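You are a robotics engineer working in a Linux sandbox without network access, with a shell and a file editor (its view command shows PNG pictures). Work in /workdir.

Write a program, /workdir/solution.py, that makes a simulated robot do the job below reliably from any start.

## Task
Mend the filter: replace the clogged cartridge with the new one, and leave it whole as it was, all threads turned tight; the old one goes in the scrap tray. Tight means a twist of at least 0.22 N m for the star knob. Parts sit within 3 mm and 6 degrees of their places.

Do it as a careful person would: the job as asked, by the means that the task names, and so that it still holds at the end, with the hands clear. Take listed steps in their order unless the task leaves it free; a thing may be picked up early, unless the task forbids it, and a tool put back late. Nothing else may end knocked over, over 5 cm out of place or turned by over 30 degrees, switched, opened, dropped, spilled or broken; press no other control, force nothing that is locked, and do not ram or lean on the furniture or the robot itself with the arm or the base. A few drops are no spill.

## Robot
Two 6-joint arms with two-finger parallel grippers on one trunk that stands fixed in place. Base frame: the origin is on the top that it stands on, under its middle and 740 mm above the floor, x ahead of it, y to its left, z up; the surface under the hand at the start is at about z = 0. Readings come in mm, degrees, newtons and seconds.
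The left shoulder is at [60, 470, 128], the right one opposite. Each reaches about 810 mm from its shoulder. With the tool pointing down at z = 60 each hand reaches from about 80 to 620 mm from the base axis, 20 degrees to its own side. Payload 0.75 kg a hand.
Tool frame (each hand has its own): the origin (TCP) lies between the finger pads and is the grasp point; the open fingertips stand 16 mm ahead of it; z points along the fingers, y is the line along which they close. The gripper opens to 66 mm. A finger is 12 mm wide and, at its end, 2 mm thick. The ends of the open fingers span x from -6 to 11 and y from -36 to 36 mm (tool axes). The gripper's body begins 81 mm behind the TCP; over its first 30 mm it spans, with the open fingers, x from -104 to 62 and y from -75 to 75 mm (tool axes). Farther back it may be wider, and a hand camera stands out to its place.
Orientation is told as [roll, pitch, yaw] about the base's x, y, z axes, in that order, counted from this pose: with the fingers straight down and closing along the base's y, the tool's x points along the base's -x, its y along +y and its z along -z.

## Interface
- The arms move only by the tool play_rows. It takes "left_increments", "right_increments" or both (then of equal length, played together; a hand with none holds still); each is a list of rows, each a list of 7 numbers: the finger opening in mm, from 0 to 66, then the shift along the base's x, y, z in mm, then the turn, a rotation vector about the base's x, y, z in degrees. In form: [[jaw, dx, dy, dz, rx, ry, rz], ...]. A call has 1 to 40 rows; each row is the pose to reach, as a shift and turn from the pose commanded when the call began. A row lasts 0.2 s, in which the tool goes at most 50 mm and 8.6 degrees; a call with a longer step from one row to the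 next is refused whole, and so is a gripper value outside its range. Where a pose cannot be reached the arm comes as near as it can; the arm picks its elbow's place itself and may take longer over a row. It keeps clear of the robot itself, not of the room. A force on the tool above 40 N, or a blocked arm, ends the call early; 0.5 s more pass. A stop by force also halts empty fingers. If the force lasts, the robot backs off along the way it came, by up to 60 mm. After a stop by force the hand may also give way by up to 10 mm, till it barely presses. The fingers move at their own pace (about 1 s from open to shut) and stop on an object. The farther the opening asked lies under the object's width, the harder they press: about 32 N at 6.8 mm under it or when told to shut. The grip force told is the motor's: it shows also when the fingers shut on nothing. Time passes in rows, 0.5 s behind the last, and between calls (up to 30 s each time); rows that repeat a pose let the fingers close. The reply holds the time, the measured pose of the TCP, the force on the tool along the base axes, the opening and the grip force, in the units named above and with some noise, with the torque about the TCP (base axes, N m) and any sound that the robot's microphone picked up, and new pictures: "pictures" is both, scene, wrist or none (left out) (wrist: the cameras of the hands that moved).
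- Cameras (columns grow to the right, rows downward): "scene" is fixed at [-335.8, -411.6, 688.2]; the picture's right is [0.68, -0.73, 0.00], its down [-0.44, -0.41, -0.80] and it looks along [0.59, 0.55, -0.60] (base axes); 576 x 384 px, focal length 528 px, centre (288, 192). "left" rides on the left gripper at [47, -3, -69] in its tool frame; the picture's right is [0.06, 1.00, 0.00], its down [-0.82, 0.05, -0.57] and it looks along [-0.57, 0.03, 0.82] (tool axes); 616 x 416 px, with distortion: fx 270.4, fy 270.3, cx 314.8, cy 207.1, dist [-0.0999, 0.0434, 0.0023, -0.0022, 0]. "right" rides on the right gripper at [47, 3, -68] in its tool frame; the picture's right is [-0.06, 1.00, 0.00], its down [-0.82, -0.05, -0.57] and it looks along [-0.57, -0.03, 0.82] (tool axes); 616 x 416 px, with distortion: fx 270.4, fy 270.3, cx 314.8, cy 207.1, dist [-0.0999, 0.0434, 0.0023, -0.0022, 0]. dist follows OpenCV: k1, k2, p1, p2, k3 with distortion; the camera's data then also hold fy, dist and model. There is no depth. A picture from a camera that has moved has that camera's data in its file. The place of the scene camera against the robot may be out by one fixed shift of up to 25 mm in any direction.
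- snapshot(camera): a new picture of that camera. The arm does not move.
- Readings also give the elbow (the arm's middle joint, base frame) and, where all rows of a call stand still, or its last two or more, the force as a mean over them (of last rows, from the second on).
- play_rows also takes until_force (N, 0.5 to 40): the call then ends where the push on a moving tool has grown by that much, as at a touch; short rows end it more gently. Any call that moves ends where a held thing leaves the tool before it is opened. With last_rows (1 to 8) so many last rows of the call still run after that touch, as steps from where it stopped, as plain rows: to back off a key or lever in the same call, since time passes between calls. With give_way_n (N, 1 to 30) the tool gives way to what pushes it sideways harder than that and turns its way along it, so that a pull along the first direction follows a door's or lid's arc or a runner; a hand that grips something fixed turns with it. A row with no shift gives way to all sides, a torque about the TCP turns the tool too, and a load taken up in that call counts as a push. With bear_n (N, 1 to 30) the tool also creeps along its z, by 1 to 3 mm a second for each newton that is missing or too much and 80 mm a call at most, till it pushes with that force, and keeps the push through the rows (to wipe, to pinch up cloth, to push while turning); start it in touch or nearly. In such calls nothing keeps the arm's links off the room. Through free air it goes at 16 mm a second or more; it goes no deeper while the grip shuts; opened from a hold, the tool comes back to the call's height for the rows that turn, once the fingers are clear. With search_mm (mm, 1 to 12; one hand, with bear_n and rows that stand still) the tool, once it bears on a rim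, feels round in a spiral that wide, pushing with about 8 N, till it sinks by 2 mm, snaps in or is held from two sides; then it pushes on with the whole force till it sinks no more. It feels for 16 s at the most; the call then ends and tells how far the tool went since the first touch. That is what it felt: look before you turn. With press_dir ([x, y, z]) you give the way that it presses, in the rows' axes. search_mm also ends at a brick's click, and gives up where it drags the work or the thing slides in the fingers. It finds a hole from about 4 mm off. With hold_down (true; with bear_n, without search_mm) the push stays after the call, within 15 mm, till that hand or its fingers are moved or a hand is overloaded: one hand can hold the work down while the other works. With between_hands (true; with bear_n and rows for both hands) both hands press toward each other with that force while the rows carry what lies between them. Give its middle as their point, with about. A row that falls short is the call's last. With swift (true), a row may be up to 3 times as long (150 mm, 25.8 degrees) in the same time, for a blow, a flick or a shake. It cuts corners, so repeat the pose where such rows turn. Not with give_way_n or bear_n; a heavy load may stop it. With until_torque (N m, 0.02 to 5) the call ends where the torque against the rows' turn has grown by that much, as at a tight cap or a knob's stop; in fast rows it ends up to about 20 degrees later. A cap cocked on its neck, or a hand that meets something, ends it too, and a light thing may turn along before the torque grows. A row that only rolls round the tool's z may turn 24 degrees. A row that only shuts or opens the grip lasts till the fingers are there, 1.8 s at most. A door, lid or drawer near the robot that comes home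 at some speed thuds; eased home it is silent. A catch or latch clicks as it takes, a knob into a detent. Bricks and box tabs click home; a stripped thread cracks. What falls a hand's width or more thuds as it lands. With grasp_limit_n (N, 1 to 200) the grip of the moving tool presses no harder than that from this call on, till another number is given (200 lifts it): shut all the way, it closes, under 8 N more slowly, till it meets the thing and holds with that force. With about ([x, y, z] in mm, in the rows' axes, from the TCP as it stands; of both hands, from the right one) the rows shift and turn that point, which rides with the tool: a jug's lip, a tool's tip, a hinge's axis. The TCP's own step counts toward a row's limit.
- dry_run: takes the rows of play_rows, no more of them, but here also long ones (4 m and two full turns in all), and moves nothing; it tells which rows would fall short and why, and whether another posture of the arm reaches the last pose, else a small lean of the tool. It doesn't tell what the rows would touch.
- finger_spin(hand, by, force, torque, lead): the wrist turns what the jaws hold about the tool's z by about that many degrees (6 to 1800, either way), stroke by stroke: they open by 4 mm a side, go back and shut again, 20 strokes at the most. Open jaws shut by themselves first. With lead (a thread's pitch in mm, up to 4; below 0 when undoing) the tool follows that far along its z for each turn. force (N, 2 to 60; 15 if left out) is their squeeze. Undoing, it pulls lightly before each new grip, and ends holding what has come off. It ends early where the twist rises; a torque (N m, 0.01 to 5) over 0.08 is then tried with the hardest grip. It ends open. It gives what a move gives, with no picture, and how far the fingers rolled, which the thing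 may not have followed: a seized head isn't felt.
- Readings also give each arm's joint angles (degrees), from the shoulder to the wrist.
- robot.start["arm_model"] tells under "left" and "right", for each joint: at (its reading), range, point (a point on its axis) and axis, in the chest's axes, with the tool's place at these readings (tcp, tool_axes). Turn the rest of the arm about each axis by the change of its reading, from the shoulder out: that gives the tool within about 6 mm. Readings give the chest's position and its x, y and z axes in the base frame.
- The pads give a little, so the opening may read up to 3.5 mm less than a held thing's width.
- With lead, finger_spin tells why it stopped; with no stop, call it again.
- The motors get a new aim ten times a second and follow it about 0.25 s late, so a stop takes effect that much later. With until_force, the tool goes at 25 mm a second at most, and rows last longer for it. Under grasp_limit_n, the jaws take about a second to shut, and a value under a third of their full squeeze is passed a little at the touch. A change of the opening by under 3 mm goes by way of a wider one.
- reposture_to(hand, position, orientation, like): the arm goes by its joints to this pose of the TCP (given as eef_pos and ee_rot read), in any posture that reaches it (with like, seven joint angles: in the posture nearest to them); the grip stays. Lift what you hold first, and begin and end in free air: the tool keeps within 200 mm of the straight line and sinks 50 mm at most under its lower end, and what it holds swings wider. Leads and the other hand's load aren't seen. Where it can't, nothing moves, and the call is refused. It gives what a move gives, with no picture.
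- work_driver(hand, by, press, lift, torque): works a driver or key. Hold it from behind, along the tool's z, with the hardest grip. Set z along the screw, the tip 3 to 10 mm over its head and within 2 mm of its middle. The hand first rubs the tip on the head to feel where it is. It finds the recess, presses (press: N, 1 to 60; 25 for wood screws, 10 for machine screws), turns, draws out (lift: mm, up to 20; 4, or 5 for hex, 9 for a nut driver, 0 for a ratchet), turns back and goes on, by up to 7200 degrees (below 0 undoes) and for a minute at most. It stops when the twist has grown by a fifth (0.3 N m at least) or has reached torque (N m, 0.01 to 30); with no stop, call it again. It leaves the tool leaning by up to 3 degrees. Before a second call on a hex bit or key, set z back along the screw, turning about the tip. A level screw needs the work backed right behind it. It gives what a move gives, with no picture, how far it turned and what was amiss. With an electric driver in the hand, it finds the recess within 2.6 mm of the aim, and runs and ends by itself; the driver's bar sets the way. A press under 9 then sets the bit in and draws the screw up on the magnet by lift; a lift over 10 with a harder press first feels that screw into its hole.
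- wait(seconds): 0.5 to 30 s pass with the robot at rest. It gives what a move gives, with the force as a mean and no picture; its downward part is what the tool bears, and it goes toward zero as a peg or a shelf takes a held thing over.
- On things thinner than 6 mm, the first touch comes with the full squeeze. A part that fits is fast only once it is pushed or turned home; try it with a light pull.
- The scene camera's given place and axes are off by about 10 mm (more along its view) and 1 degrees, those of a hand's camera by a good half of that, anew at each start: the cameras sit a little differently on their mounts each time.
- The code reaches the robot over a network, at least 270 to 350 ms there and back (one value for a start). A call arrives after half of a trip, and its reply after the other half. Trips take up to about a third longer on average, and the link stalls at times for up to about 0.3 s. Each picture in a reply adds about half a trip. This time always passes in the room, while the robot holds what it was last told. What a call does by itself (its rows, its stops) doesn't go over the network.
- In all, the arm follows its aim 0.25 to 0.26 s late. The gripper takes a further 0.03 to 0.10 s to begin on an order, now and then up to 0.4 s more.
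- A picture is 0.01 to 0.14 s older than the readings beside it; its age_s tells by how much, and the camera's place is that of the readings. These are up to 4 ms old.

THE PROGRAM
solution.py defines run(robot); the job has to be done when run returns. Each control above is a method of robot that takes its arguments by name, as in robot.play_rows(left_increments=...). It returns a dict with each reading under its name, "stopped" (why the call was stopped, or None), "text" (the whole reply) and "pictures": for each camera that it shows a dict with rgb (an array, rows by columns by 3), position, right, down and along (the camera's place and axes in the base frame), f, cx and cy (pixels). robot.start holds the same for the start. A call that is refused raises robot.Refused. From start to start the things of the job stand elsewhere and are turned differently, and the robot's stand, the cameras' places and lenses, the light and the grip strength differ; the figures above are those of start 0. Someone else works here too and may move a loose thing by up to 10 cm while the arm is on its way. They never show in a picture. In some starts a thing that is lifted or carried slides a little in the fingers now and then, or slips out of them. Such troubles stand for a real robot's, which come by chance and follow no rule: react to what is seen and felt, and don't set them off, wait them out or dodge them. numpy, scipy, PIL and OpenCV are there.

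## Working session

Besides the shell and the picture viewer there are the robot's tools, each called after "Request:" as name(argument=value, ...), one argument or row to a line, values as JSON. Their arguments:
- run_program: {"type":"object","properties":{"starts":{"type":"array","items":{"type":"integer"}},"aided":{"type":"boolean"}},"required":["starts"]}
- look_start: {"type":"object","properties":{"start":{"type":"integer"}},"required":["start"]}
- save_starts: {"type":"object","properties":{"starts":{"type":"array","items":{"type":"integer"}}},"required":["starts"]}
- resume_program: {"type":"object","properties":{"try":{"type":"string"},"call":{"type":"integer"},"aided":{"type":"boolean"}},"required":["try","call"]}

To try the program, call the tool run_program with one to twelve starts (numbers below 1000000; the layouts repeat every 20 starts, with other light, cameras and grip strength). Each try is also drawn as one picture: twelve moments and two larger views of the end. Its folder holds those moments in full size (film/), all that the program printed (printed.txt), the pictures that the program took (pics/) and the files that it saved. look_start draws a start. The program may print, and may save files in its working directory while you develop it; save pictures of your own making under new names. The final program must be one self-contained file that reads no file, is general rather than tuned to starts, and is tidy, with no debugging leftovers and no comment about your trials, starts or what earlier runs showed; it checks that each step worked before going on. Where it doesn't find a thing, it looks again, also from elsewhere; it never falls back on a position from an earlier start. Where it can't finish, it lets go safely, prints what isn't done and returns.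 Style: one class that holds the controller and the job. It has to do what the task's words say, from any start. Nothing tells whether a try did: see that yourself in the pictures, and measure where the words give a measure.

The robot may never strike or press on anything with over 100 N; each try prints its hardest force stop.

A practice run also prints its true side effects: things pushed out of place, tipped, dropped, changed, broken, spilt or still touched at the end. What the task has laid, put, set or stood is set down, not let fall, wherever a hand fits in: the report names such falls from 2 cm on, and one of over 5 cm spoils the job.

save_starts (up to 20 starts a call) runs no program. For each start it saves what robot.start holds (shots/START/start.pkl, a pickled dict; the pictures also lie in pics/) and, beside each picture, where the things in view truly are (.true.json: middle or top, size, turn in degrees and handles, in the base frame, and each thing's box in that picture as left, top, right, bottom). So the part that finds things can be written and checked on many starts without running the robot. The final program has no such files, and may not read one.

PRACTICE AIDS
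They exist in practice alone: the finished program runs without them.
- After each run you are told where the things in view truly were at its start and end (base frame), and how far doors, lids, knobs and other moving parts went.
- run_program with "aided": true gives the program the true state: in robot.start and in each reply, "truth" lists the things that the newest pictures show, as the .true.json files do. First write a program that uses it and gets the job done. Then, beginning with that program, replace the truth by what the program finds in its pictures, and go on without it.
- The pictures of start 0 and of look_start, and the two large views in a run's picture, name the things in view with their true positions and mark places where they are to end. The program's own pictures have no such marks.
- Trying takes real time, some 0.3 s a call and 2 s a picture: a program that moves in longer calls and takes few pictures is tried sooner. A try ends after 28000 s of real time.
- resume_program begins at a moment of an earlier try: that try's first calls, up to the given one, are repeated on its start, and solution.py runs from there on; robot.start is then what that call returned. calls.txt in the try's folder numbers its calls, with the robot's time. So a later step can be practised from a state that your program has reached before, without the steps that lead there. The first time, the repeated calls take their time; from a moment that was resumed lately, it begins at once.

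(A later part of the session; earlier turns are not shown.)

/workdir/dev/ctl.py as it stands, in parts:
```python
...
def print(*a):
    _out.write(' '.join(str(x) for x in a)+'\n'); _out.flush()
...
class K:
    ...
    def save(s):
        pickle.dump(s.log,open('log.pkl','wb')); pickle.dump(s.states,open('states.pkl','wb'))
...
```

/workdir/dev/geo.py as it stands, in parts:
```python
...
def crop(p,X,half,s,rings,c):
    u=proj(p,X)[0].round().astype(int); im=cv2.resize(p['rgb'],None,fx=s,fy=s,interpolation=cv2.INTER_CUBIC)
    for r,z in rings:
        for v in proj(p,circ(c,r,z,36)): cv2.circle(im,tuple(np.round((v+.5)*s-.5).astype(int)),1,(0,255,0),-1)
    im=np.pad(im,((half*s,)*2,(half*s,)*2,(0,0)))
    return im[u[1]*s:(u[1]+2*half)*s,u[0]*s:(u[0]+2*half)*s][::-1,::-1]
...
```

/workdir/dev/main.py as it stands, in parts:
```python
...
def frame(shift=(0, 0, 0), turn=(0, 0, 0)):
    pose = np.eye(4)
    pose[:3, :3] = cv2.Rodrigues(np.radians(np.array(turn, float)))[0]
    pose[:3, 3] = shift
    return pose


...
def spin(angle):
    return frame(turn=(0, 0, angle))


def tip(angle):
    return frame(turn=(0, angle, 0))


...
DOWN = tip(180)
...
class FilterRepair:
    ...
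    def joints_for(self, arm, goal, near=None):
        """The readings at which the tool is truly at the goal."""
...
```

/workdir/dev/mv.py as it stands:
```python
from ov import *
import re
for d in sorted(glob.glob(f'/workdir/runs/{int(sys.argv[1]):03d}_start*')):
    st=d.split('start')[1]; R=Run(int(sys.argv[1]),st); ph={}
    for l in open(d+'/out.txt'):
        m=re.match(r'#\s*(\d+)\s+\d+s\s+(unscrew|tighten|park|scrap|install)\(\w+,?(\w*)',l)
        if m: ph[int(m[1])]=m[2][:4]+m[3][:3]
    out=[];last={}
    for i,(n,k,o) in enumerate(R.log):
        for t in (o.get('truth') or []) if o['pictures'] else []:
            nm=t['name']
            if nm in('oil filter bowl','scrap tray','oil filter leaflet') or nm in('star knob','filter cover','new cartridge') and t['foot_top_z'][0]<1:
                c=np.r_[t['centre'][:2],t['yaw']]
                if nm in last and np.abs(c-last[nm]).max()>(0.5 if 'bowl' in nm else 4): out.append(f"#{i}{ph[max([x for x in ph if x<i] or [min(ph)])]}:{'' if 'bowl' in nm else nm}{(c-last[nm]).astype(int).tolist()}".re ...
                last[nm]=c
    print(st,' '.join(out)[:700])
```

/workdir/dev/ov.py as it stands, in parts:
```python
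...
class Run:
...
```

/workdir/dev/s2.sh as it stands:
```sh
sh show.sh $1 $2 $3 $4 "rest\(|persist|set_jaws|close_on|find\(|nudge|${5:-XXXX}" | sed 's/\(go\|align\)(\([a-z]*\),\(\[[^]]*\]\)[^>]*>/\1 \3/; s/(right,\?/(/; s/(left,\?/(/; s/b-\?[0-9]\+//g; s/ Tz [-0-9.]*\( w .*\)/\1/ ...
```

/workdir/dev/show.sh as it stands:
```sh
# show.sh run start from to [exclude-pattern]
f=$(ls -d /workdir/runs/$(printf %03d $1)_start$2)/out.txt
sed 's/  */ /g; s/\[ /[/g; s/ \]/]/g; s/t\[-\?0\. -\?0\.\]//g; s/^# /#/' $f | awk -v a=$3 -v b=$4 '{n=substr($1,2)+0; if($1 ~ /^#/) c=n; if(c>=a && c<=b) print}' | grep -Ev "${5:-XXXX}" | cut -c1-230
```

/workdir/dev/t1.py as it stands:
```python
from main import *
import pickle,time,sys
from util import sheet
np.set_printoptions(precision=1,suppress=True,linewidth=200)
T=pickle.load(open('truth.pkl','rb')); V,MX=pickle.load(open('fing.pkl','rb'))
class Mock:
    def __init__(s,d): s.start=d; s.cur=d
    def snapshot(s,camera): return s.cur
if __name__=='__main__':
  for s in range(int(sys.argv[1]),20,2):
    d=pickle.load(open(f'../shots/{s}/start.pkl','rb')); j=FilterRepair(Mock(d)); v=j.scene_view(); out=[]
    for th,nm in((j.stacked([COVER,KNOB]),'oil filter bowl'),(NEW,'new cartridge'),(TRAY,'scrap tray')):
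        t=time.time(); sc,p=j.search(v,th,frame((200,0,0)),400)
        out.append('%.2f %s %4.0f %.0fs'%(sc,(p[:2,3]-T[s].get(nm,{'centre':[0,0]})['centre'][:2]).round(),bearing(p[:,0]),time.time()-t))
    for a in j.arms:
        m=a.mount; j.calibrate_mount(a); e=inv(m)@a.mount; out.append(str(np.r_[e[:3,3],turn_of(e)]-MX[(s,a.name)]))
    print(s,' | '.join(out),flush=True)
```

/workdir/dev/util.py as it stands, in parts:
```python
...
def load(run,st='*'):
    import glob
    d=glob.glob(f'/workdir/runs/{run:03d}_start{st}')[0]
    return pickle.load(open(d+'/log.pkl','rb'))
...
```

Request:
run_program(
  starts=[32,33,34,35,36,37,38,39,40,41,42,43],
  aided=true,
)

```text
start 32: the program ran to its end; ended at 837 s after 432 calls; force stops 0; side effects: none; picture: runs/018_start32/film.png
truly, at the start (base frame, mm): new cartridge middle [215.0, 212.0, 45.0], turned -91.0 degrees; filter cover middle [160.0, 50.0, 110.0], turned 90.0 degrees; star knob middle [160.0, 50.0, 157.0], turned 90.0 degrees; filter scrap top [129.0, -209.0, 4.0], turned 100.0 degrees; oil filter bowl middle [160.0, 50.0, 78.0], turned 90.0 degrees; scrap tray middle [129.0, -209.0, 18.0], turned 100.0 degrees
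truly, at the end (base frame, mm): filter cover middle [159.0, 51.0, 110.0], turned 89.0 degrees; star knob middle [160.0, 50.0, 157.0], turned 167.0 degrees; clogged cartridge middle [131.0, -203.0, 49.0], turned 87.0 degrees; filter scrap top [129.0, -209.0, 4.0], turned 100.0 degrees; scrap tray middle [129.0, -209.0, 18.0], turned 100.0 degrees
Done: take off the knob
Done: take off the cover
Done: put the clogged cartridge in the tray
new cartridge: it is not where it was
new cartridge: the left arm was stopped: stopped in row 10 (left hand): the held thing left the tool; the commanded pose is now the measured one
Done: fit the new cartridge
Done: refit the cover
Done: tighten the knob
clock 836.8 calls 433 cpu 55

start 33: the program ran to its end; ended at 835 s after 412 calls; force stops 0; side effects: none; picture: runs/018_start33/film.png
truly, at the start (base frame, mm): new cartridge middle [253.0, -222.0, 45.0], turned -155.0 degrees; filter cover middle [140.0, -50.0, 110.0], turned -90.0 degrees; star knob middle [140.0, -50.0, 157.0], turned -90.0 degrees; filter scrap top [232.0, 199.0, 4.0], turned -115.0 degrees; oil filter leaflet middle [461.0, -61.0, 133.0], turned -93.0 degrees; scrap tray middle [232.0, 199.0, 18.0], turned -115.0 degrees; oil filter bowl middle [140.0, -50.0, 78.0], turned -90.0 degrees
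truly, at the end (base frame, mm): new cartridge middle [141.0, -50.0, 67.0], turned -123.0 degrees; filter cover middle [141.0, -50.0, 110.0], turned -88.0 degrees; star knob middle [140.0, -50.0, 157.0], turned 10.0 degrees; clogged cartridge middle [234.0, 195.0, 49.0], turned -70.0 degrees; filter scrap top [232.0, 199.0, 4.0], turned -115.0 degrees; scrap tray middle [232.0, 199.0, 18.0], turned -115.0 degrees
Done: take off the knob
Done: take off the cover
Done: put the clogged cartridge in the tray
Done: fit the new cartridge
Done: refit the cover
knob: it is not where it was
Done: tighten the knob
clock 835.1 calls 413 cpu 55

start 34: the program ran to its end; ended at 831 s after 428 calls; force stops 0; side effects: none; picture: runs/018_start34/film.png
truly, at the start (base frame, mm): new cartridge middle [263.0, 308.0, 45.0], turned 31.0 degrees; filter cover middle [160.0, 100.0, 110.0], turned 90.0 degrees; star knob middle [160.0, 100.0, 157.0], turned 90.0 degrees; filter scrap top [66.0, -181.0, 4.0], turned 76.0 degrees
truly, at the end (base frame, mm): filter cover middle [160.0, 101.0, 110.0], turned 86.0 degrees; star knob middle [160.0, 100.0, 157.0], turned 156.0 degrees; clogged cartridge middle [68.0, -176.0, 49.0], turned 99.0 degrees; filter scrap top [66.0, -181.0, 4.0], turned 76.0 degrees
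Done: take off the knob
Done: take off the cover
Done: put the clogged cartridge in the tray
Done: fit the new cartridge
cover: it is not where it was
Done: refit the cover
Done: tighten the knob
clock 831.2 calls 429 cpu 58

start 35: the program ran to its end; ended at 801 s after 401 calls; force stops 0; side effects: none; picture: runs/018_start35/film.png
truly, at the start (base frame, mm): new cartridge middle [177.0, -277.0, 45.0], turned 39.0 degrees; filter cover middle [190.0, 0.0, 110.0], turned -90.0 degrees; star knob middle [190.0, 0.0, 157.0], turned -90.0 degrees; filter scrap top [305.0, 249.0, 4.0], turned -91.0 degrees; oil filter leaflet middle [465.0, -84.0, 133.0], turned -83.0 degrees; oil filter bowl middle [190.0, 0.0, 78.0], turned -90.0 degrees; scrap tray middle [305.0, 249.0, 18.0], turned -91.0 degrees
truly, at the end (base frame, mm): new cartridge middle [190.0, 0.0, 67.0], turned 55.0 degrees; filter cover middle [190.0, 0.0, 110.0], turned -90.0 degrees; star knob middle [190.0, 0.0, 157.0], turned 17.0 degrees; clogged cartridge middle [305.0, 248.0, 49.0], turned -57.0 degrees; filter scrap top [305.0, 249.0, 4.0], turned -91.0 degrees; scrap tray middle [305.0, 249.0, 18.0], turned -91.0 degrees
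Done: take off the knob
Done: take off the cover
Done: put the clogged cartridge in the tray
Done: fit the new cartridge
Done: refit the cover
Done: tighten the knob
clock 800.7 calls 402 cpu 51

start 36: the program ran to its end; ended at 864 s after 442 calls; force stops 0; side effects: none; picture: runs/018_start36/film.png
truly, at the start (base frame, mm): new cartridge middle [157.0, -242.0, 45.0], turned -70.0 degrees; filter cover middle [190.0, 0.0, 110.0], turned -90.0 degrees; star knob middle [190.0, 0.0, 157.0], turned -90.0 degrees; filter scrap top [162.0, 277.0, 4.0], turned -53.0 degrees; oil filter leaflet middle [467.0, -40.0, 133.0], turned -80.0 degrees; oil filter bowl middle [190.0, 0.0, 78.0], turned -90.0 degrees; scrap tray middle [162.0, 277.0, 18.0], turned -53.0 degrees
truly, at the end (base frame, mm): new cartridge middle [191.0, 1.0, 67.0], turned -63.0 degrees; filter cover middle [191.0, 1.0, 110.0], turned -87.0 degrees; star knob middle [190.0, 0.0, 157.0], turned -114.0 degrees; clogged cartridge middle [162.0, 276.0, 49.0], turned -78.0 degrees; filter scrap top [162.0, 277.0, 4.0], turned -53.0 degrees; scrap tray middle [162.0, 277.0, 18.0], turned -53.0 degrees
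Done: take off the knob
cover: the right arm was stopped: stopped in row 6 (right hand): the held thing left the tool; the commanded pose is now the measured one
Done: take off the cover
Done: put the clogged cartridge in the tray
Done: fit the new cartridge
cover: it is not where it was
Done: refit the cover
Done: tighten the knob
clock 864.2 calls 443 cpu 59

start 37: the program ran to its end; ended at 788 s after 402 calls; force stops 0; side effects: none; picture: runs/018_start37/film.png
truly, at the start (base frame, mm): new cartridge middle [104.0, -237.0, 45.0], turned 164.0 degrees; filter cover middle [190.0, 0.0, 110.0], turned -90.0 degrees; star knob middle [190.0, 0.0, 157.0], turned -90.0 degrees; filter scrap top [261.0, 259.0, 4.0], turned -87.0 degrees; oil filter bowl middle [190.0, 0.0, 78.0], turned -90.0 degrees; oil filter leaflet middle [473.0, -7.0, 133.0], turned -89.0 degrees; scrap tray middle [261.0, 259.0, 18.0], turned -87.0 degrees
truly, at the end (base frame, mm): new cartridge middle [191.0, 1.0, 67.0], turned 159.0 degrees; filter cover middle [191.0, -1.0, 110.0], turned -91.0 degrees; star knob middle [190.0, 0.0, 157.0], turned 2.0 degrees; clogged cartridge middle [264.0, 257.0, 49.0], turned -62.0 degrees; filter scrap top [261.0, 259.0, 4.0], turned -87.0 degrees; scrap tray middle [261.0, 259.0, 18.0], turned -87.0 degrees
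Done: take off the knob
Done: take off the cover
Done: put the clogged cartridge in the tray
Done: fit the new cartridge
Done: refit the cover
Done: tighten the knob
clock 787.5 calls 403 cpu 49

start 38: the program ran to its end; ended at 813 s after 419 calls; force stops 0; side effects: none; picture: runs/018_start38/film.png
truly, at the start (base frame, mm): new cartridge middle [159.0, -213.0, 45.0], turned 78.0 degrees; filter cover middle [190.0, 0.0, 110.0], turned -90.0 degrees; star knob middle [190.0, 0.0, 157.0], turned -90.0 degrees; filter scrap top [198.0, 252.0, 4.0], turned -102.0 degrees; oil filter leaflet middle [472.0, -32.0, 133.0], turned -107.0 degrees; oil filter bowl middle [190.0, 0.0, 78.0], turned -90.0 degrees; scrap tray middle [198.0, 252.0, 18.0], turned -102.0 degrees
truly, at the end (base frame, mm): filter cover middle [190.0, -1.0, 110.0], turned -90.0 degrees; star knob middle [190.0, 0.0, 157.0], turned -163.0 degrees; clogged cartridge middle [198.0, 252.0, 49.0], turned -73.0 degrees; filter scrap top [198.0, 252.0, 4.0], turned -102.0 degrees; scrap tray middle [198.0, 252.0, 18.0], turned -102.0 degrees
Done: take off the knob
Done: take off the cover
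Done: put the clogged cartridge in the tray
Done: fit the new cartridge
Done: refit the cover
knob: it is not where it was
Done: tighten the knob
clock 812.8 calls 420 cpu 57

start 39: the program ran to its end; ended at 473 s after 215 calls; force stops 0; side effects: filter old was dropped, not set down; picture: runs/018_start39/film.png
truly, at the start (base frame, mm): new cartridge middle [132.0, -247.0, 45.0], turned -131.0 degrees; filter cover middle [190.0, 0.0, 110.0], turned -90.0 degrees; star knob middle [190.0, 0.0, 157.0], turned -90.0 degrees; filter scrap top [240.0, 273.0, 4.0], turned -91.0 degrees; oil filter leaflet middle [440.0, -128.0, 133.0], turned -98.0 degrees; oil filter bowl middle [190.0, 0.0, 78.0], turned -90.0 degrees; scrap tray middle [240.0, 273.0, 18.0], turned -91.0 degrees
truly, at the end (base frame, mm): new cartridge middle [132.0, -247.0, 45.0], turned -131.0 degrees; filter cover middle [221.0, -347.0, 33.0], turned -128.0 degrees; star knob middle [260.0, -479.0, 15.0], turned -153.0 degrees; clogged cartridge middle [304.0, 158.0, 26.0], turned -76.0 degrees; filter scrap top [240.0, 273.0, 4.0], turned -91.0 degrees; scrap tray middle [240.0, 273.0, 18.0], turned -91.0 degrees; oil filter leaflet middle [440.0, -128.0, 133.0], turned -98.0 degrees
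Done: take off the knob
Done: take off the cover
clogged cartridge: the left arm was stopped: stopped in row 12 (left hand): the held thing left the tool; the commanded pose is now the measured one
Stopped: the clogged cartridge is not to be found. Not done: put the clogged cartridge in the tray, fit the new cartridge, refit the cover, tighten the knob.
clock 472.6 calls 216 cpu 35

start 40: the program ran to its end; ended at 826 s after 420 calls; force stops 0; side effects: none; picture: runs/018_start40/film.png
truly, at the start (base frame, mm): new cartridge middle [225.0, -269.0, 45.0], turned -105.0 degrees; filter cover middle [240.0, -50.0, 110.0], turned -90.0 degrees; star knob middle [240.0, -50.0, 157.0], turned -90.0 degrees; filter scrap top [150.0, 224.0, 4.0], turned -55.0 degrees; oil filter bowl middle [240.0, -50.0, 78.0], turned -90.0 degrees; oil filter leaflet middle [535.0, -46.0, 133.0], turned -102.0 degrees; scrap tray middle [150.0, 224.0, 18.0], turned -55.0 degrees
truly, at the end (base frame, mm): new cartridge middle [240.0, -49.0, 67.0], turned -92.0 degrees; filter cover middle [239.0, -49.0, 110.0], turned -96.0 degrees; star knob middle [240.0, -50.0, 157.0], turned -111.0 degrees; clogged cartridge middle [150.0, 221.0, 49.0], turned -88.0 degrees; filter scrap top [150.0, 224.0, 4.0], turned -55.0 degrees; scrap tray middle [150.0, 224.0, 18.0], turned -55.0 degrees
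Done: take off the knob
Done: take off the cover
Done: put the clogged cartridge in the tray
new cartridge: it is not where it was
Done: fit the new cartridge
Done: refit the cover
Done: tighten the knob
clock 826.3 calls 421 cpu 55

start 41: the program ran to its end; ended at 782 s after 404 calls; force stops 0; side effects: none; picture: runs/018_start41/film.png
truly, at the start (base frame, mm): new cartridge middle [153.0, -256.0, 45.0], turned 37.0 degrees; filter cover middle [240.0, -50.0, 110.0], turned -90.0 degrees; star knob middle [240.0, -50.0, 157.0], turned -90.0 degrees; filter scrap top [162.0, 208.0, 4.0], turned -54.0 degrees; oil filter leaflet middle [503.0, -165.0, 133.0], turned -92.0 degrees; oil filter bowl middle [240.0, -50.0, 78.0], turned -90.0 degrees; scrap tray middle [162.0, 208.0, 18.0], turned -54.0 degrees
truly, at the end (base frame, mm): new cartridge middle [240.0, -50.0, 67.0], turned 39.0 degrees; filter cover middle [240.0, -51.0, 110.0], turned -97.0 degrees; star knob middle [240.0, -50.0, 157.0], turned -4.0 degrees; clogged cartridge middle [160.0, 205.0, 49.0], turned -87.0 degrees; filter scrap top [162.0, 208.0, 4.0], turned -54.0 degrees; scrap tray middle [162.0, 208.0, 18.0], turned -54.0 degrees; oil filter leaflet middle [503.0, -165.0, 133.0], turned -92.0 degrees
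Done: take off the knob
Done: take off the cover
Done: put the clogged cartridge in the tray
Done: fit the new cartridge
Done: refit the cover
Done: tighten the knob
clock 782.3 calls 405 cpu 53

start 42: the program ran to its end; ended at 802 s after 424 calls; force stops 0; side effects: none; picture: runs/018_start42/film.png
truly, at the start (base frame, mm): new cartridge middle [105.0, -147.0, 45.0], turned -138.0 degrees; filter cover middle [240.0, -50.0, 110.0], turned -90.0 degrees; star knob middle [240.0, -50.0, 157.0], turned -90.0 degrees; filter scrap top [256.0, 181.0, 4.0], turned -85.0 degrees; scrap tray middle [256.0, 181.0, 18.0], turned -85.0 degrees; oil filter bowl middle [240.0, -50.0, 78.0], turned -90.0 degrees; oil filter leaflet middle [540.0, 45.0, 133.0], turned -87.0 degrees
truly, at the end (base frame, mm): new cartridge middle [241.0, -49.0, 67.0], turned -155.0 degrees; filter cover middle [241.0, -50.0, 110.0], turned -91.0 degrees; star knob middle [240.0, -50.0, 157.0], turned -110.0 degrees; clogged cartridge middle [256.0, 178.0, 49.0], turned -75.0 degrees; scrap tray middle [256.0, 180.0, 18.0], turned -85.0 degrees
Done: take off the knob
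Done: take off the cover
Done: put the clogged cartridge in the tray
Done: fit the new cartridge
Done: refit the cover
Done: tighten the knob
clock 801.5 calls 425 cpu 56

start 43: the program ran to its end; ended at 371 s after 162 calls; force stops 0; side effects: none; picture: runs/018_start43/film.png
truly, at the start (base frame, mm): new cartridge middle [213.0, -242.0, 45.0], turned -124.0 degrees; filter cover middle [190.0, 0.0, 110.0], turned -90.0 degrees; star knob middle [190.0, 0.0, 157.0], turned -90.0 degrees; filter scrap top [289.0, 230.0, 4.0], turned -88.0 degrees; oil filter bowl middle [190.0, 0.0, 78.0], turned -90.0 degrees; scrap tray middle [289.0, 230.0, 18.0], turned -88.0 degrees; oil filter leaflet middle [514.0, -86.0, 133.0], turned -92.0 degrees
truly, at the end (base frame, mm): new cartridge middle [213.0, -242.0, 45.0], turned -124.0 degrees; filter cover middle [168.0, -629.0, 34.0], turned -7.0 degrees; star knob middle [308.0, -412.0, 15.0], turned -17.0 degrees; clogged cartridge middle [190.0, 0.0, 67.0], turned -90.0 degrees; filter scrap top [289.0, 230.0, 4.0], turned -88.0 degrees; scrap tray middle [289.0, 230.0, 18.0], turned -88.0 degrees
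Done: take off the knob
cover: the right arm was stopped: stopped in row 6 (right hand): the held thing left the tool; the commanded pose is now the measured one
Stopped: the cover is not to be found. Not done: take off the cover, put the clogged cartridge in the tray, fit the new cartridge, refit the cover, tighten the knob.
clock 370.5 calls 163 cpu 27
```

```bash
cd /workdir/dev; grep '!!' ../runs/018_*/out.txt | cut -c1-220| head; for s in 39 43; do n=$(grep '!!' ../runs/018_start$s/out.txt | head -1 | sed 's/.*#\([0-9]*\) .*/\1/'); N=22 sh s2.sh 18 $s $((n-4)) $((n+12)); done; python mv.py 18
```

```text
../runs/018_start32/out.txt:   !! #201 stopped=stopped in row 10 (left hand): the held thing left the tool; the commanded pose is now the measured one heard=None
../runs/018_start36/out.txt:   !! #139 stopped=stopped in row 6 (right hand): the held thing left the tool; the commanded pose is now the measured one heard=thud
../runs/018_start39/out.txt:   !! #178 stopped=stopped in row 12 (left hand): the held thing left the tool; the commanded pose is now the measured one heard=thud
../runs/018_start43/out.txt:   !! #130 stopped=stopped in row 6 (right hand): the held thing left the tool; the commanded pose is now the measured one heard=thud
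#174 391s go [180.7 -0.1 107.2] [181.4 -0.3 105.5]t[0.1 -0.3] F[-2.5 6.2 -0.2] w 66.0
#174 391s align [180.7 -0.1 107.2] [181.4 -0.3 105.5]t[0.1 -0.3] F[-2.5 6.2 -0.2] w 66.0
#176 400s go [181.4 -0.6 250.4] [181.3 -0.9 247.1]t[0.4 -0.3] F[-2. 9.8 -5.9] w 51.7
#177 400s check_hold() -> [180.6 -0.2 164.8]t[0.1 -0.4] TRUE [190. 0. 209.] sc 0.62 hold [0.2 -0.1 82.3]t[-0.1 0.3] F[-2. 9.8 -5.9]
 !! #178 stopped=stopped in row 12 ( hand): the held thing left the tool; the commanded pose is now the measured one heard=thud
#179 406s go RAISED RuntimeError the left arm was stopped: stopped in row 12 ( hand): the held thing left the tool; the commanded pose is now the measured one
#179 406s scrap RAISED RuntimeError the left arm was stopped: stopped in row 12 ( hand): the held thing left the tool; the commanded pose is now the measured one
#179 406s recover()
#180 407s ease() -> [215.9 186.6 245.5]t[0.3 -0.2] F[-0.8 1.7 -3.1] w 0.0
#182 410s go [216.2 186. 245.6] [216.2 186. 245.7]t[0.3 -0.] F[1.3 -1.2 0.4] w 66.0
#182 410s scrap(clogged cartridge)
#183 412s go [216.2 186. 250.] [216.6 185.7 251.2]t[0.1 0.2] F[-1.9 2.3 -2.3] w 66.0
#184 414s go [192.9 316.2 300.] [193.7 317.1 298.1]t[0. -0.3] F[1.9 -3.1 2.9] w 66.0
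#185 414s search(tray,[232.2 270.9 0.]t[0.3 0.2],120) -> (0.52,[230.9 271.8 -1.9]t[0.1 -0.]) TRUE [240. 273. 18.]
#185 414s search(tray,[232.2 270.9 0.]t[0.3 0.2],120) -> (0.63,[231.6 270.8 -4.6]t[-0. -0.4]) TRUE [240. 273. 18.]
#185 414s pick_up(clogged cartridge)
#186 418s go [194.2 226. 205.] [196. 226.5 205.]t[0.1 0.3] F[0.2 0.5 2.1] w 66.0
#187 418s search(clogged cartridge,[215.9 186.6 0.]t[0.3 -0.2],120) -> (0.00,[162.4 73. 0.7]) TRUE [304. 158. 26.]
#188 418s search(clogged cartridge,[190. 260. 0.],400) -> (0.05,[157.5 27.7 0.3]t[-0. 0.1]) TRUE [304. 158. 26.]
#189 422s go [196. 226.5 250.] [195.8 225.6 250.7]t[-0. 0.4] F[-0.6 2. -2.9] w 66.0
#190 425s go [169.3 169.2 300.] [170. 169.6 301.7]t[-0.3 -0.2] F[-1.3 3.5 -3.5] w 66.0
#126 294s go [188.5 2.4 236.6] [188.3 3. 234.1]t[0.2 0.3] F[-1.9 -9.4 -6.2] w 38.3
#127 294s check_hold() -> [188. 2.1 165.2]t[0.1 0.6] TRUE [191. 1. 197.] sc 0.66 hold [0.5 -0.1 68.9]t[0.3 -0.2] F[-1.9 -9.4 -6.2]
#128 294s search(new cartridge,[217.6 -251.4 0.]t[-0.2 -0.],125) -> (0.54,[215.8 -249. -1.2]t[-0.2 -0.1]) TRUE [213. -242. 45.]
#128 294s free_spot() -> [258.1 -518. 0.]
#129 303s go [258.3 -518.2 236.9] [259.5 -518.4 237.7]t[-0.8 -0.4] F[-2.9 0.9 -4.7] w 38.3
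 !! #130 stopped=stopped in row 6 ( hand): the held thing left the tool; the commanded pose is now the measured one heard=thud
#131 307s go RAISED RuntimeError the right arm was stopped: stopped in row 6 ( hand): the held thing left the tool; the commanded pose is now the measured one
#131 307s park RAISED RuntimeError the right arm was stopped: stopped in row 6 ( hand): the held thing left the tool; the commanded pose is now the measured one
#131 307s recover()
#132 308s ease() -> [257.4 -519.6 174.]t[-0.2 0.] F[-0.5 0.7 -2.7] w 0.0
#134 312s go [257.4 -519.8 205.] [258. -520.1 205.8]t[-0.3 0.1] F[0.4 -0.7 -3.3] w 66.1
#134 312s park(cover)
#134 312s pick_up(cover)
#135 314s go [225. -511.4 205.] [224.5 -510.6 204.8]t[-0. -0.2] F[2.7 -0.5 0.9] w 66.1
#136 314s search(cover,[257.4 -519.6 0.]t[-0.2 0.],120) -> (0.14,[182.7 -614.3 -0.1]t[-0.2 0.2]) TRUE [168. -629. 34.]
#137 314s search(cover,[190. -260. 0.],400) -> (0.24,[254.1 -325.3 -0.9]t[0. -0.1]) TRUE [168. -629. 34.]
#138 318s go [227.5 -499.5 300.] [227.1 -499.9 300.9]t[-0.3 -0.1] F[-1.2 0.4 -3.2] w 66.1
#139 318s search(cover,[286.6 -509.9 0.],200) -> (0.07,[88.2 -626.1 0.2]) TRUE [168. -629. 34.]
#140 323s go [207.3 -385. 300.] [208.6 -384.7 302.]t[-0.6 -0.] F[-2.5 -0.5 -2.8] w 66.1
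#141 323s search(cover,[259.3 -355. 0.],200) -> (0.17,[451. -178.4 -1.2]) TRUE [168. -629. 34.]
#142 327s go [380.1 -470. 300.] [380.2 -469.5 301.3]t[0. -0.2] F[-2.5 0.3 -1.] w 66.1
32 #185instnew:new cartridge[-55,29,-1] #207instnew:new cartridge[-6,0,7]
33 #255instkno:star knob[-22,-93,-3]
34 #230instcov:filter cover[-66,30,0]
35 
36 #170scraclo:filter cover[3,-20,-4] #244instcov:filter cover[65,-34,1]
37 
38 #257instkno:star knob[22,91,0]
39 
40 #192instnew:new cartridge[-64,-58,3]
41 
42 
43 
```

View /workdir/runs/018_start43/film.png

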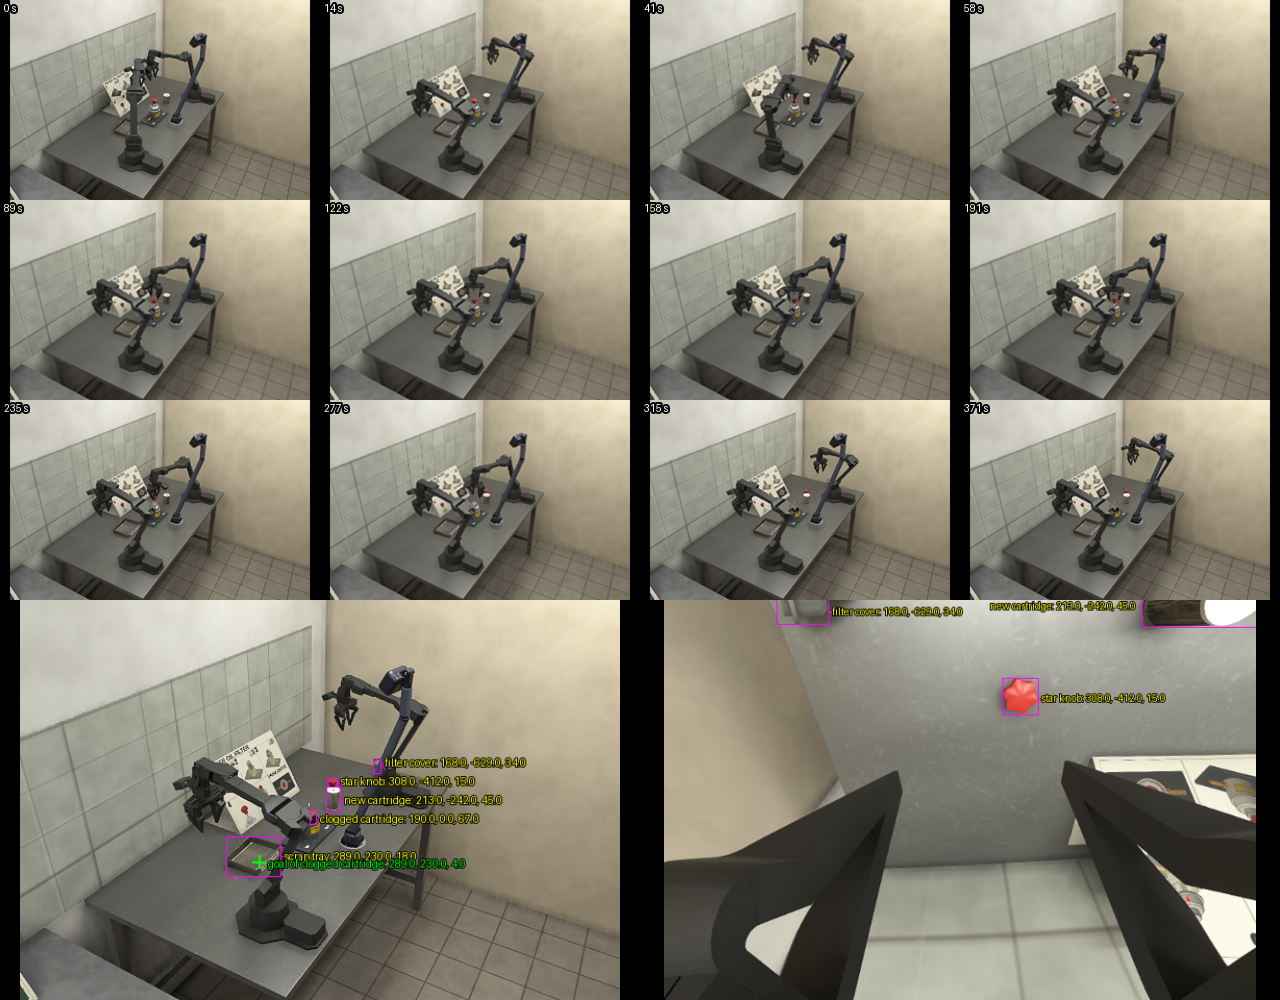

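```bash
cd /workdir/dev; python ov.py 018:43:136,139,137 018:39:185,187,191; python - <<'E'
from ov import *
for run,st,nm in((18,43,'filter cover'),(18,39,'clogged cartridge')):
    R=Run(run,st); last=None
    for n,(k,kw,o) in enumerate(R.log):
        for t in (o.get('truth') or []) if o['pictures'] and n>(130 if st==43 else 178) else []:
            if t['name']==nm:
                if last is None: print(t)
                last=t; print(n,o['clock'],t['centre'],t['yaw'],t['foot_top_z'])
E
```

```text
{'name': 'filter cover', 'centre': [168.0, -629.0, 34.0], 'size': [88.0, 88.0, 65.0], 'yaw': -7.0, 'tilt': 121, 'foot_top_z': [-25.0, 93.0]}Traceback (most recent call last):
  File "<stdin>", line 8, in <module>
KeyError: 'clock'
```

View /tmp/a.png

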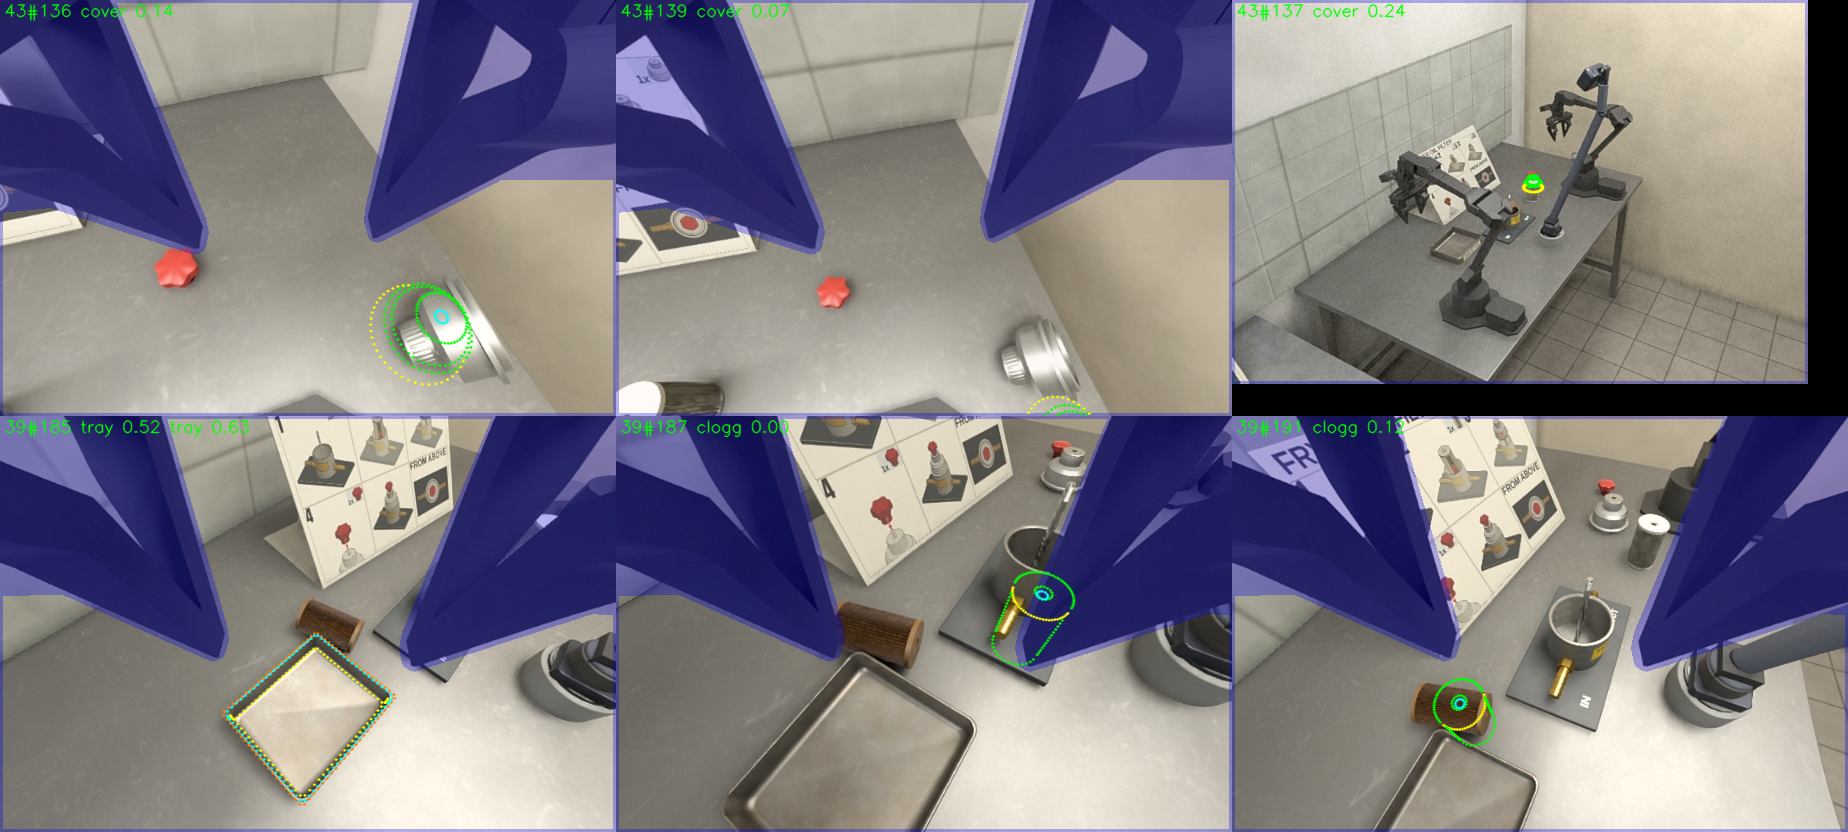

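```bash
cd /workdir/dev; cat > t10.py <<'E'
from t1 import *
d=pickle.load(open('../shots/0/start.pkl','rb')); j=FilterRepair(Mock(d)); a=j.arms[1]
print(a.limits.tolist(), a.points.round().tolist(), a.tool[:3,3])
for r in (200,240,280,340):
    out=[]
    q=None
    for lean in (-45,-30,0,30,45,55,65):
        g=a.base@frame((r,0,40))@tip(lean)@DOWN
        try: q=j.joints_for(a,g); out.append(f'{lean}:{q[[1,2,4]].round()}')
        except RuntimeError as e: out.append(f'{lean}:--')
    print(r,*out)
for r in (220,280):
  for yaw in (0,15,30,60,90,120):
    out=[]
    for lean,flip in((45,0),(45,180),(60,0),(60,180)):
        g=a.base@frame((r,0,50))@spin(yaw)@tip(lean)@spin(flip)@DOWN
        try: q=j.joints_for(a,g); out.append(f'{lean},{flip}:{q[2:].round()}')
        except RuntimeError as e: out.append(f'{lean},{flip}:--')
    print(r,yaw,*out)
E
python t10.py; python - <<'E'
from PIL import Image
import glob
f=sorted(glob.glob('/workdir/runs/016_start11/film/*')); print(f[:14])
ims=[Image.open(f[i]) for i in (1,2,3,4,6,7)]; print(ims[0].size)
W,H=ims[0].size
S=Image.new('RGB',(3*600,2*600))
for i,im in enumerate(ims): S.paste(im.crop((int(W*.2),0,int(W*.2)+int(H*.7),int(H*.7))).resize((600,600),Image.LANCZOS).point(lambda v:255*(v/255)**.6),(i%3*600,i//3*600))
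S.save('/tmp/a.png')
E
```

```text
[[-175.0, 175.0], [-104.0, 70.0], [2.0, 178.0], [-175.0, 175.0], [-105.0, 126.0], [-175.0, 175.0]] [[60.0, -470.0, 80.0], [60.0, -470.0, 128.0], [109.0, -413.0, 425.0], [235.0, -265.0, 472.0], [298.0, -191.0, 496.0], [297.0, -192.0, 392.0]] [ 296.2 -193.3  296.7]
200 -45:[-42. 176.   0.] -30:[-36. 166.  20.] 0:[-17. 147.  50.] 30:[  5. 129.  76.] 45:[ 15. 122.  88.] 55:[ 22. 117.  95.] 65:[ 29. 113. 103.]
240 -45:[-26. 170.  -9.] -30:[-25. 160.  15.] 0:[ -9. 139.  50.] 30:[ 11. 121.  79.] 45:[ 21. 112.  92.] 55:[ 28. 107. 100.] 65:[ 34. 103. 108.]
280 -45:[-16. 163. -12.] -30:[-16. 153.  13.] 0:[ -2. 132.  51.] 30:[ 17. 111.  82.] 45:[ 27. 102.  96.] 55:[ 33.  97. 105.] 65:[ 39.  92. 114.]
340 -45:[ -5. 152. -12.] -30:[ -5. 142.  13.] 0:[  8. 119.  54.] 30:[26. 96. 88.] 45:[ 36.  85. 104.] 55:[ 42.  79. 114.] 65:[ 49.  73. 124.]
220 0 45,0:[117.  -0.  91.  -0.] 45,180:-- 60,0:[110.  -0. 103.  -0.] 60,180:--
220 15 45,0:[117.  -6.  91.  -7.] 45,180:[117.  -6.  91. 173.] 60,0:[111.  -7. 102.  -6.] 60,180:[111.  -7. 102. 174.]
220 30 45,0:[119. -13.  89. -13.] 45,180:[119. -13.  89. 167.] 60,0:[113. -15. 100. -11.] 60,180:[113. -15. 100. 169.]
220 60 45,0:[127. -26.  82. -24.] 45,180:[127. -26.  82. 156.] 60,0:[123. -29.  92. -20.] 60,180:[123. -29.  92. 160.]
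220 90 45,0:[139. -39.  72. -34.] 45,180:[139. -39.  72. 146.] 60,0:[136. -44.  81. -24.] 60,180:[136. -44.  81. 156.]
220 120 45,0:[152. -54.  60. -42.] 45,180:[152. -54.  60. 138.] 60,0:[152. -61.  70. -24.] 60,180:[152. -61.  70. 156.]
280 0 45,0:[102.  -0.  98.  -0.] 45,180:-- 60,0:[ 94.  -0. 111.  -0.] 60,180:--
280 15 45,0:[103.  -7.  97.  -8.] 45,180:[103.  -7.  97. 172.] 60,0:[ 95.  -9. 110.  -8.] 60,180:[ 95.  -9. 110. 172.]
280 30 45,0:[105. -14.  94. -16.] 45,180:[105. -14.  94. 164.] 60,0:[ 98. -17. 107. -15.] 60,180:[ 98. -17. 107. 165.]
280 60 45,0:[114. -28.  85. -29.] 45,180:[114. -28.  85. 151.] 60,0:[109. -32.  96. -25.] 60,180:[109. -32.  96. 155.]
280 90 45,0:[127. -42.  72. -39.] 45,180:[128. -42.  72. 141.] 60,0:[125. -48.  82. -30.] 60,180:[125. -48.  82. 150.]
280 120 45,0:[142. -58.  56. -48.] 45,180:[142. -58.  56. 132.] 60,0:[143. -69.  67. -30.] 60,180:[143. -69.  67. 150.]
['/workdir/runs/016_start11/film/00_0s.png', '/workdir/runs/016_start11/film/01_34s.png', '/workdir/runs/016_start11/film/02_73s.png', '/workdir/runs/016_start11/film/03_127s.png', '/workdir/runs/016_start11/film/04_181s.png', '/workdir/runs/016_start11/film/05_245s.png', '/workdir/runs/016_start11/film/06_306s.png', '/workdir/runs/016_start11/film/07_384s.png', '/workdir/runs/016_start11/film/08_536s.png', '/workdir/runs/016_start11/film/09_673s.png', '/workdir/runs/016_start11/film/10_790s.png', '/workdir/runs/016_start11/film/11_911s.png']
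(640, 400)
```

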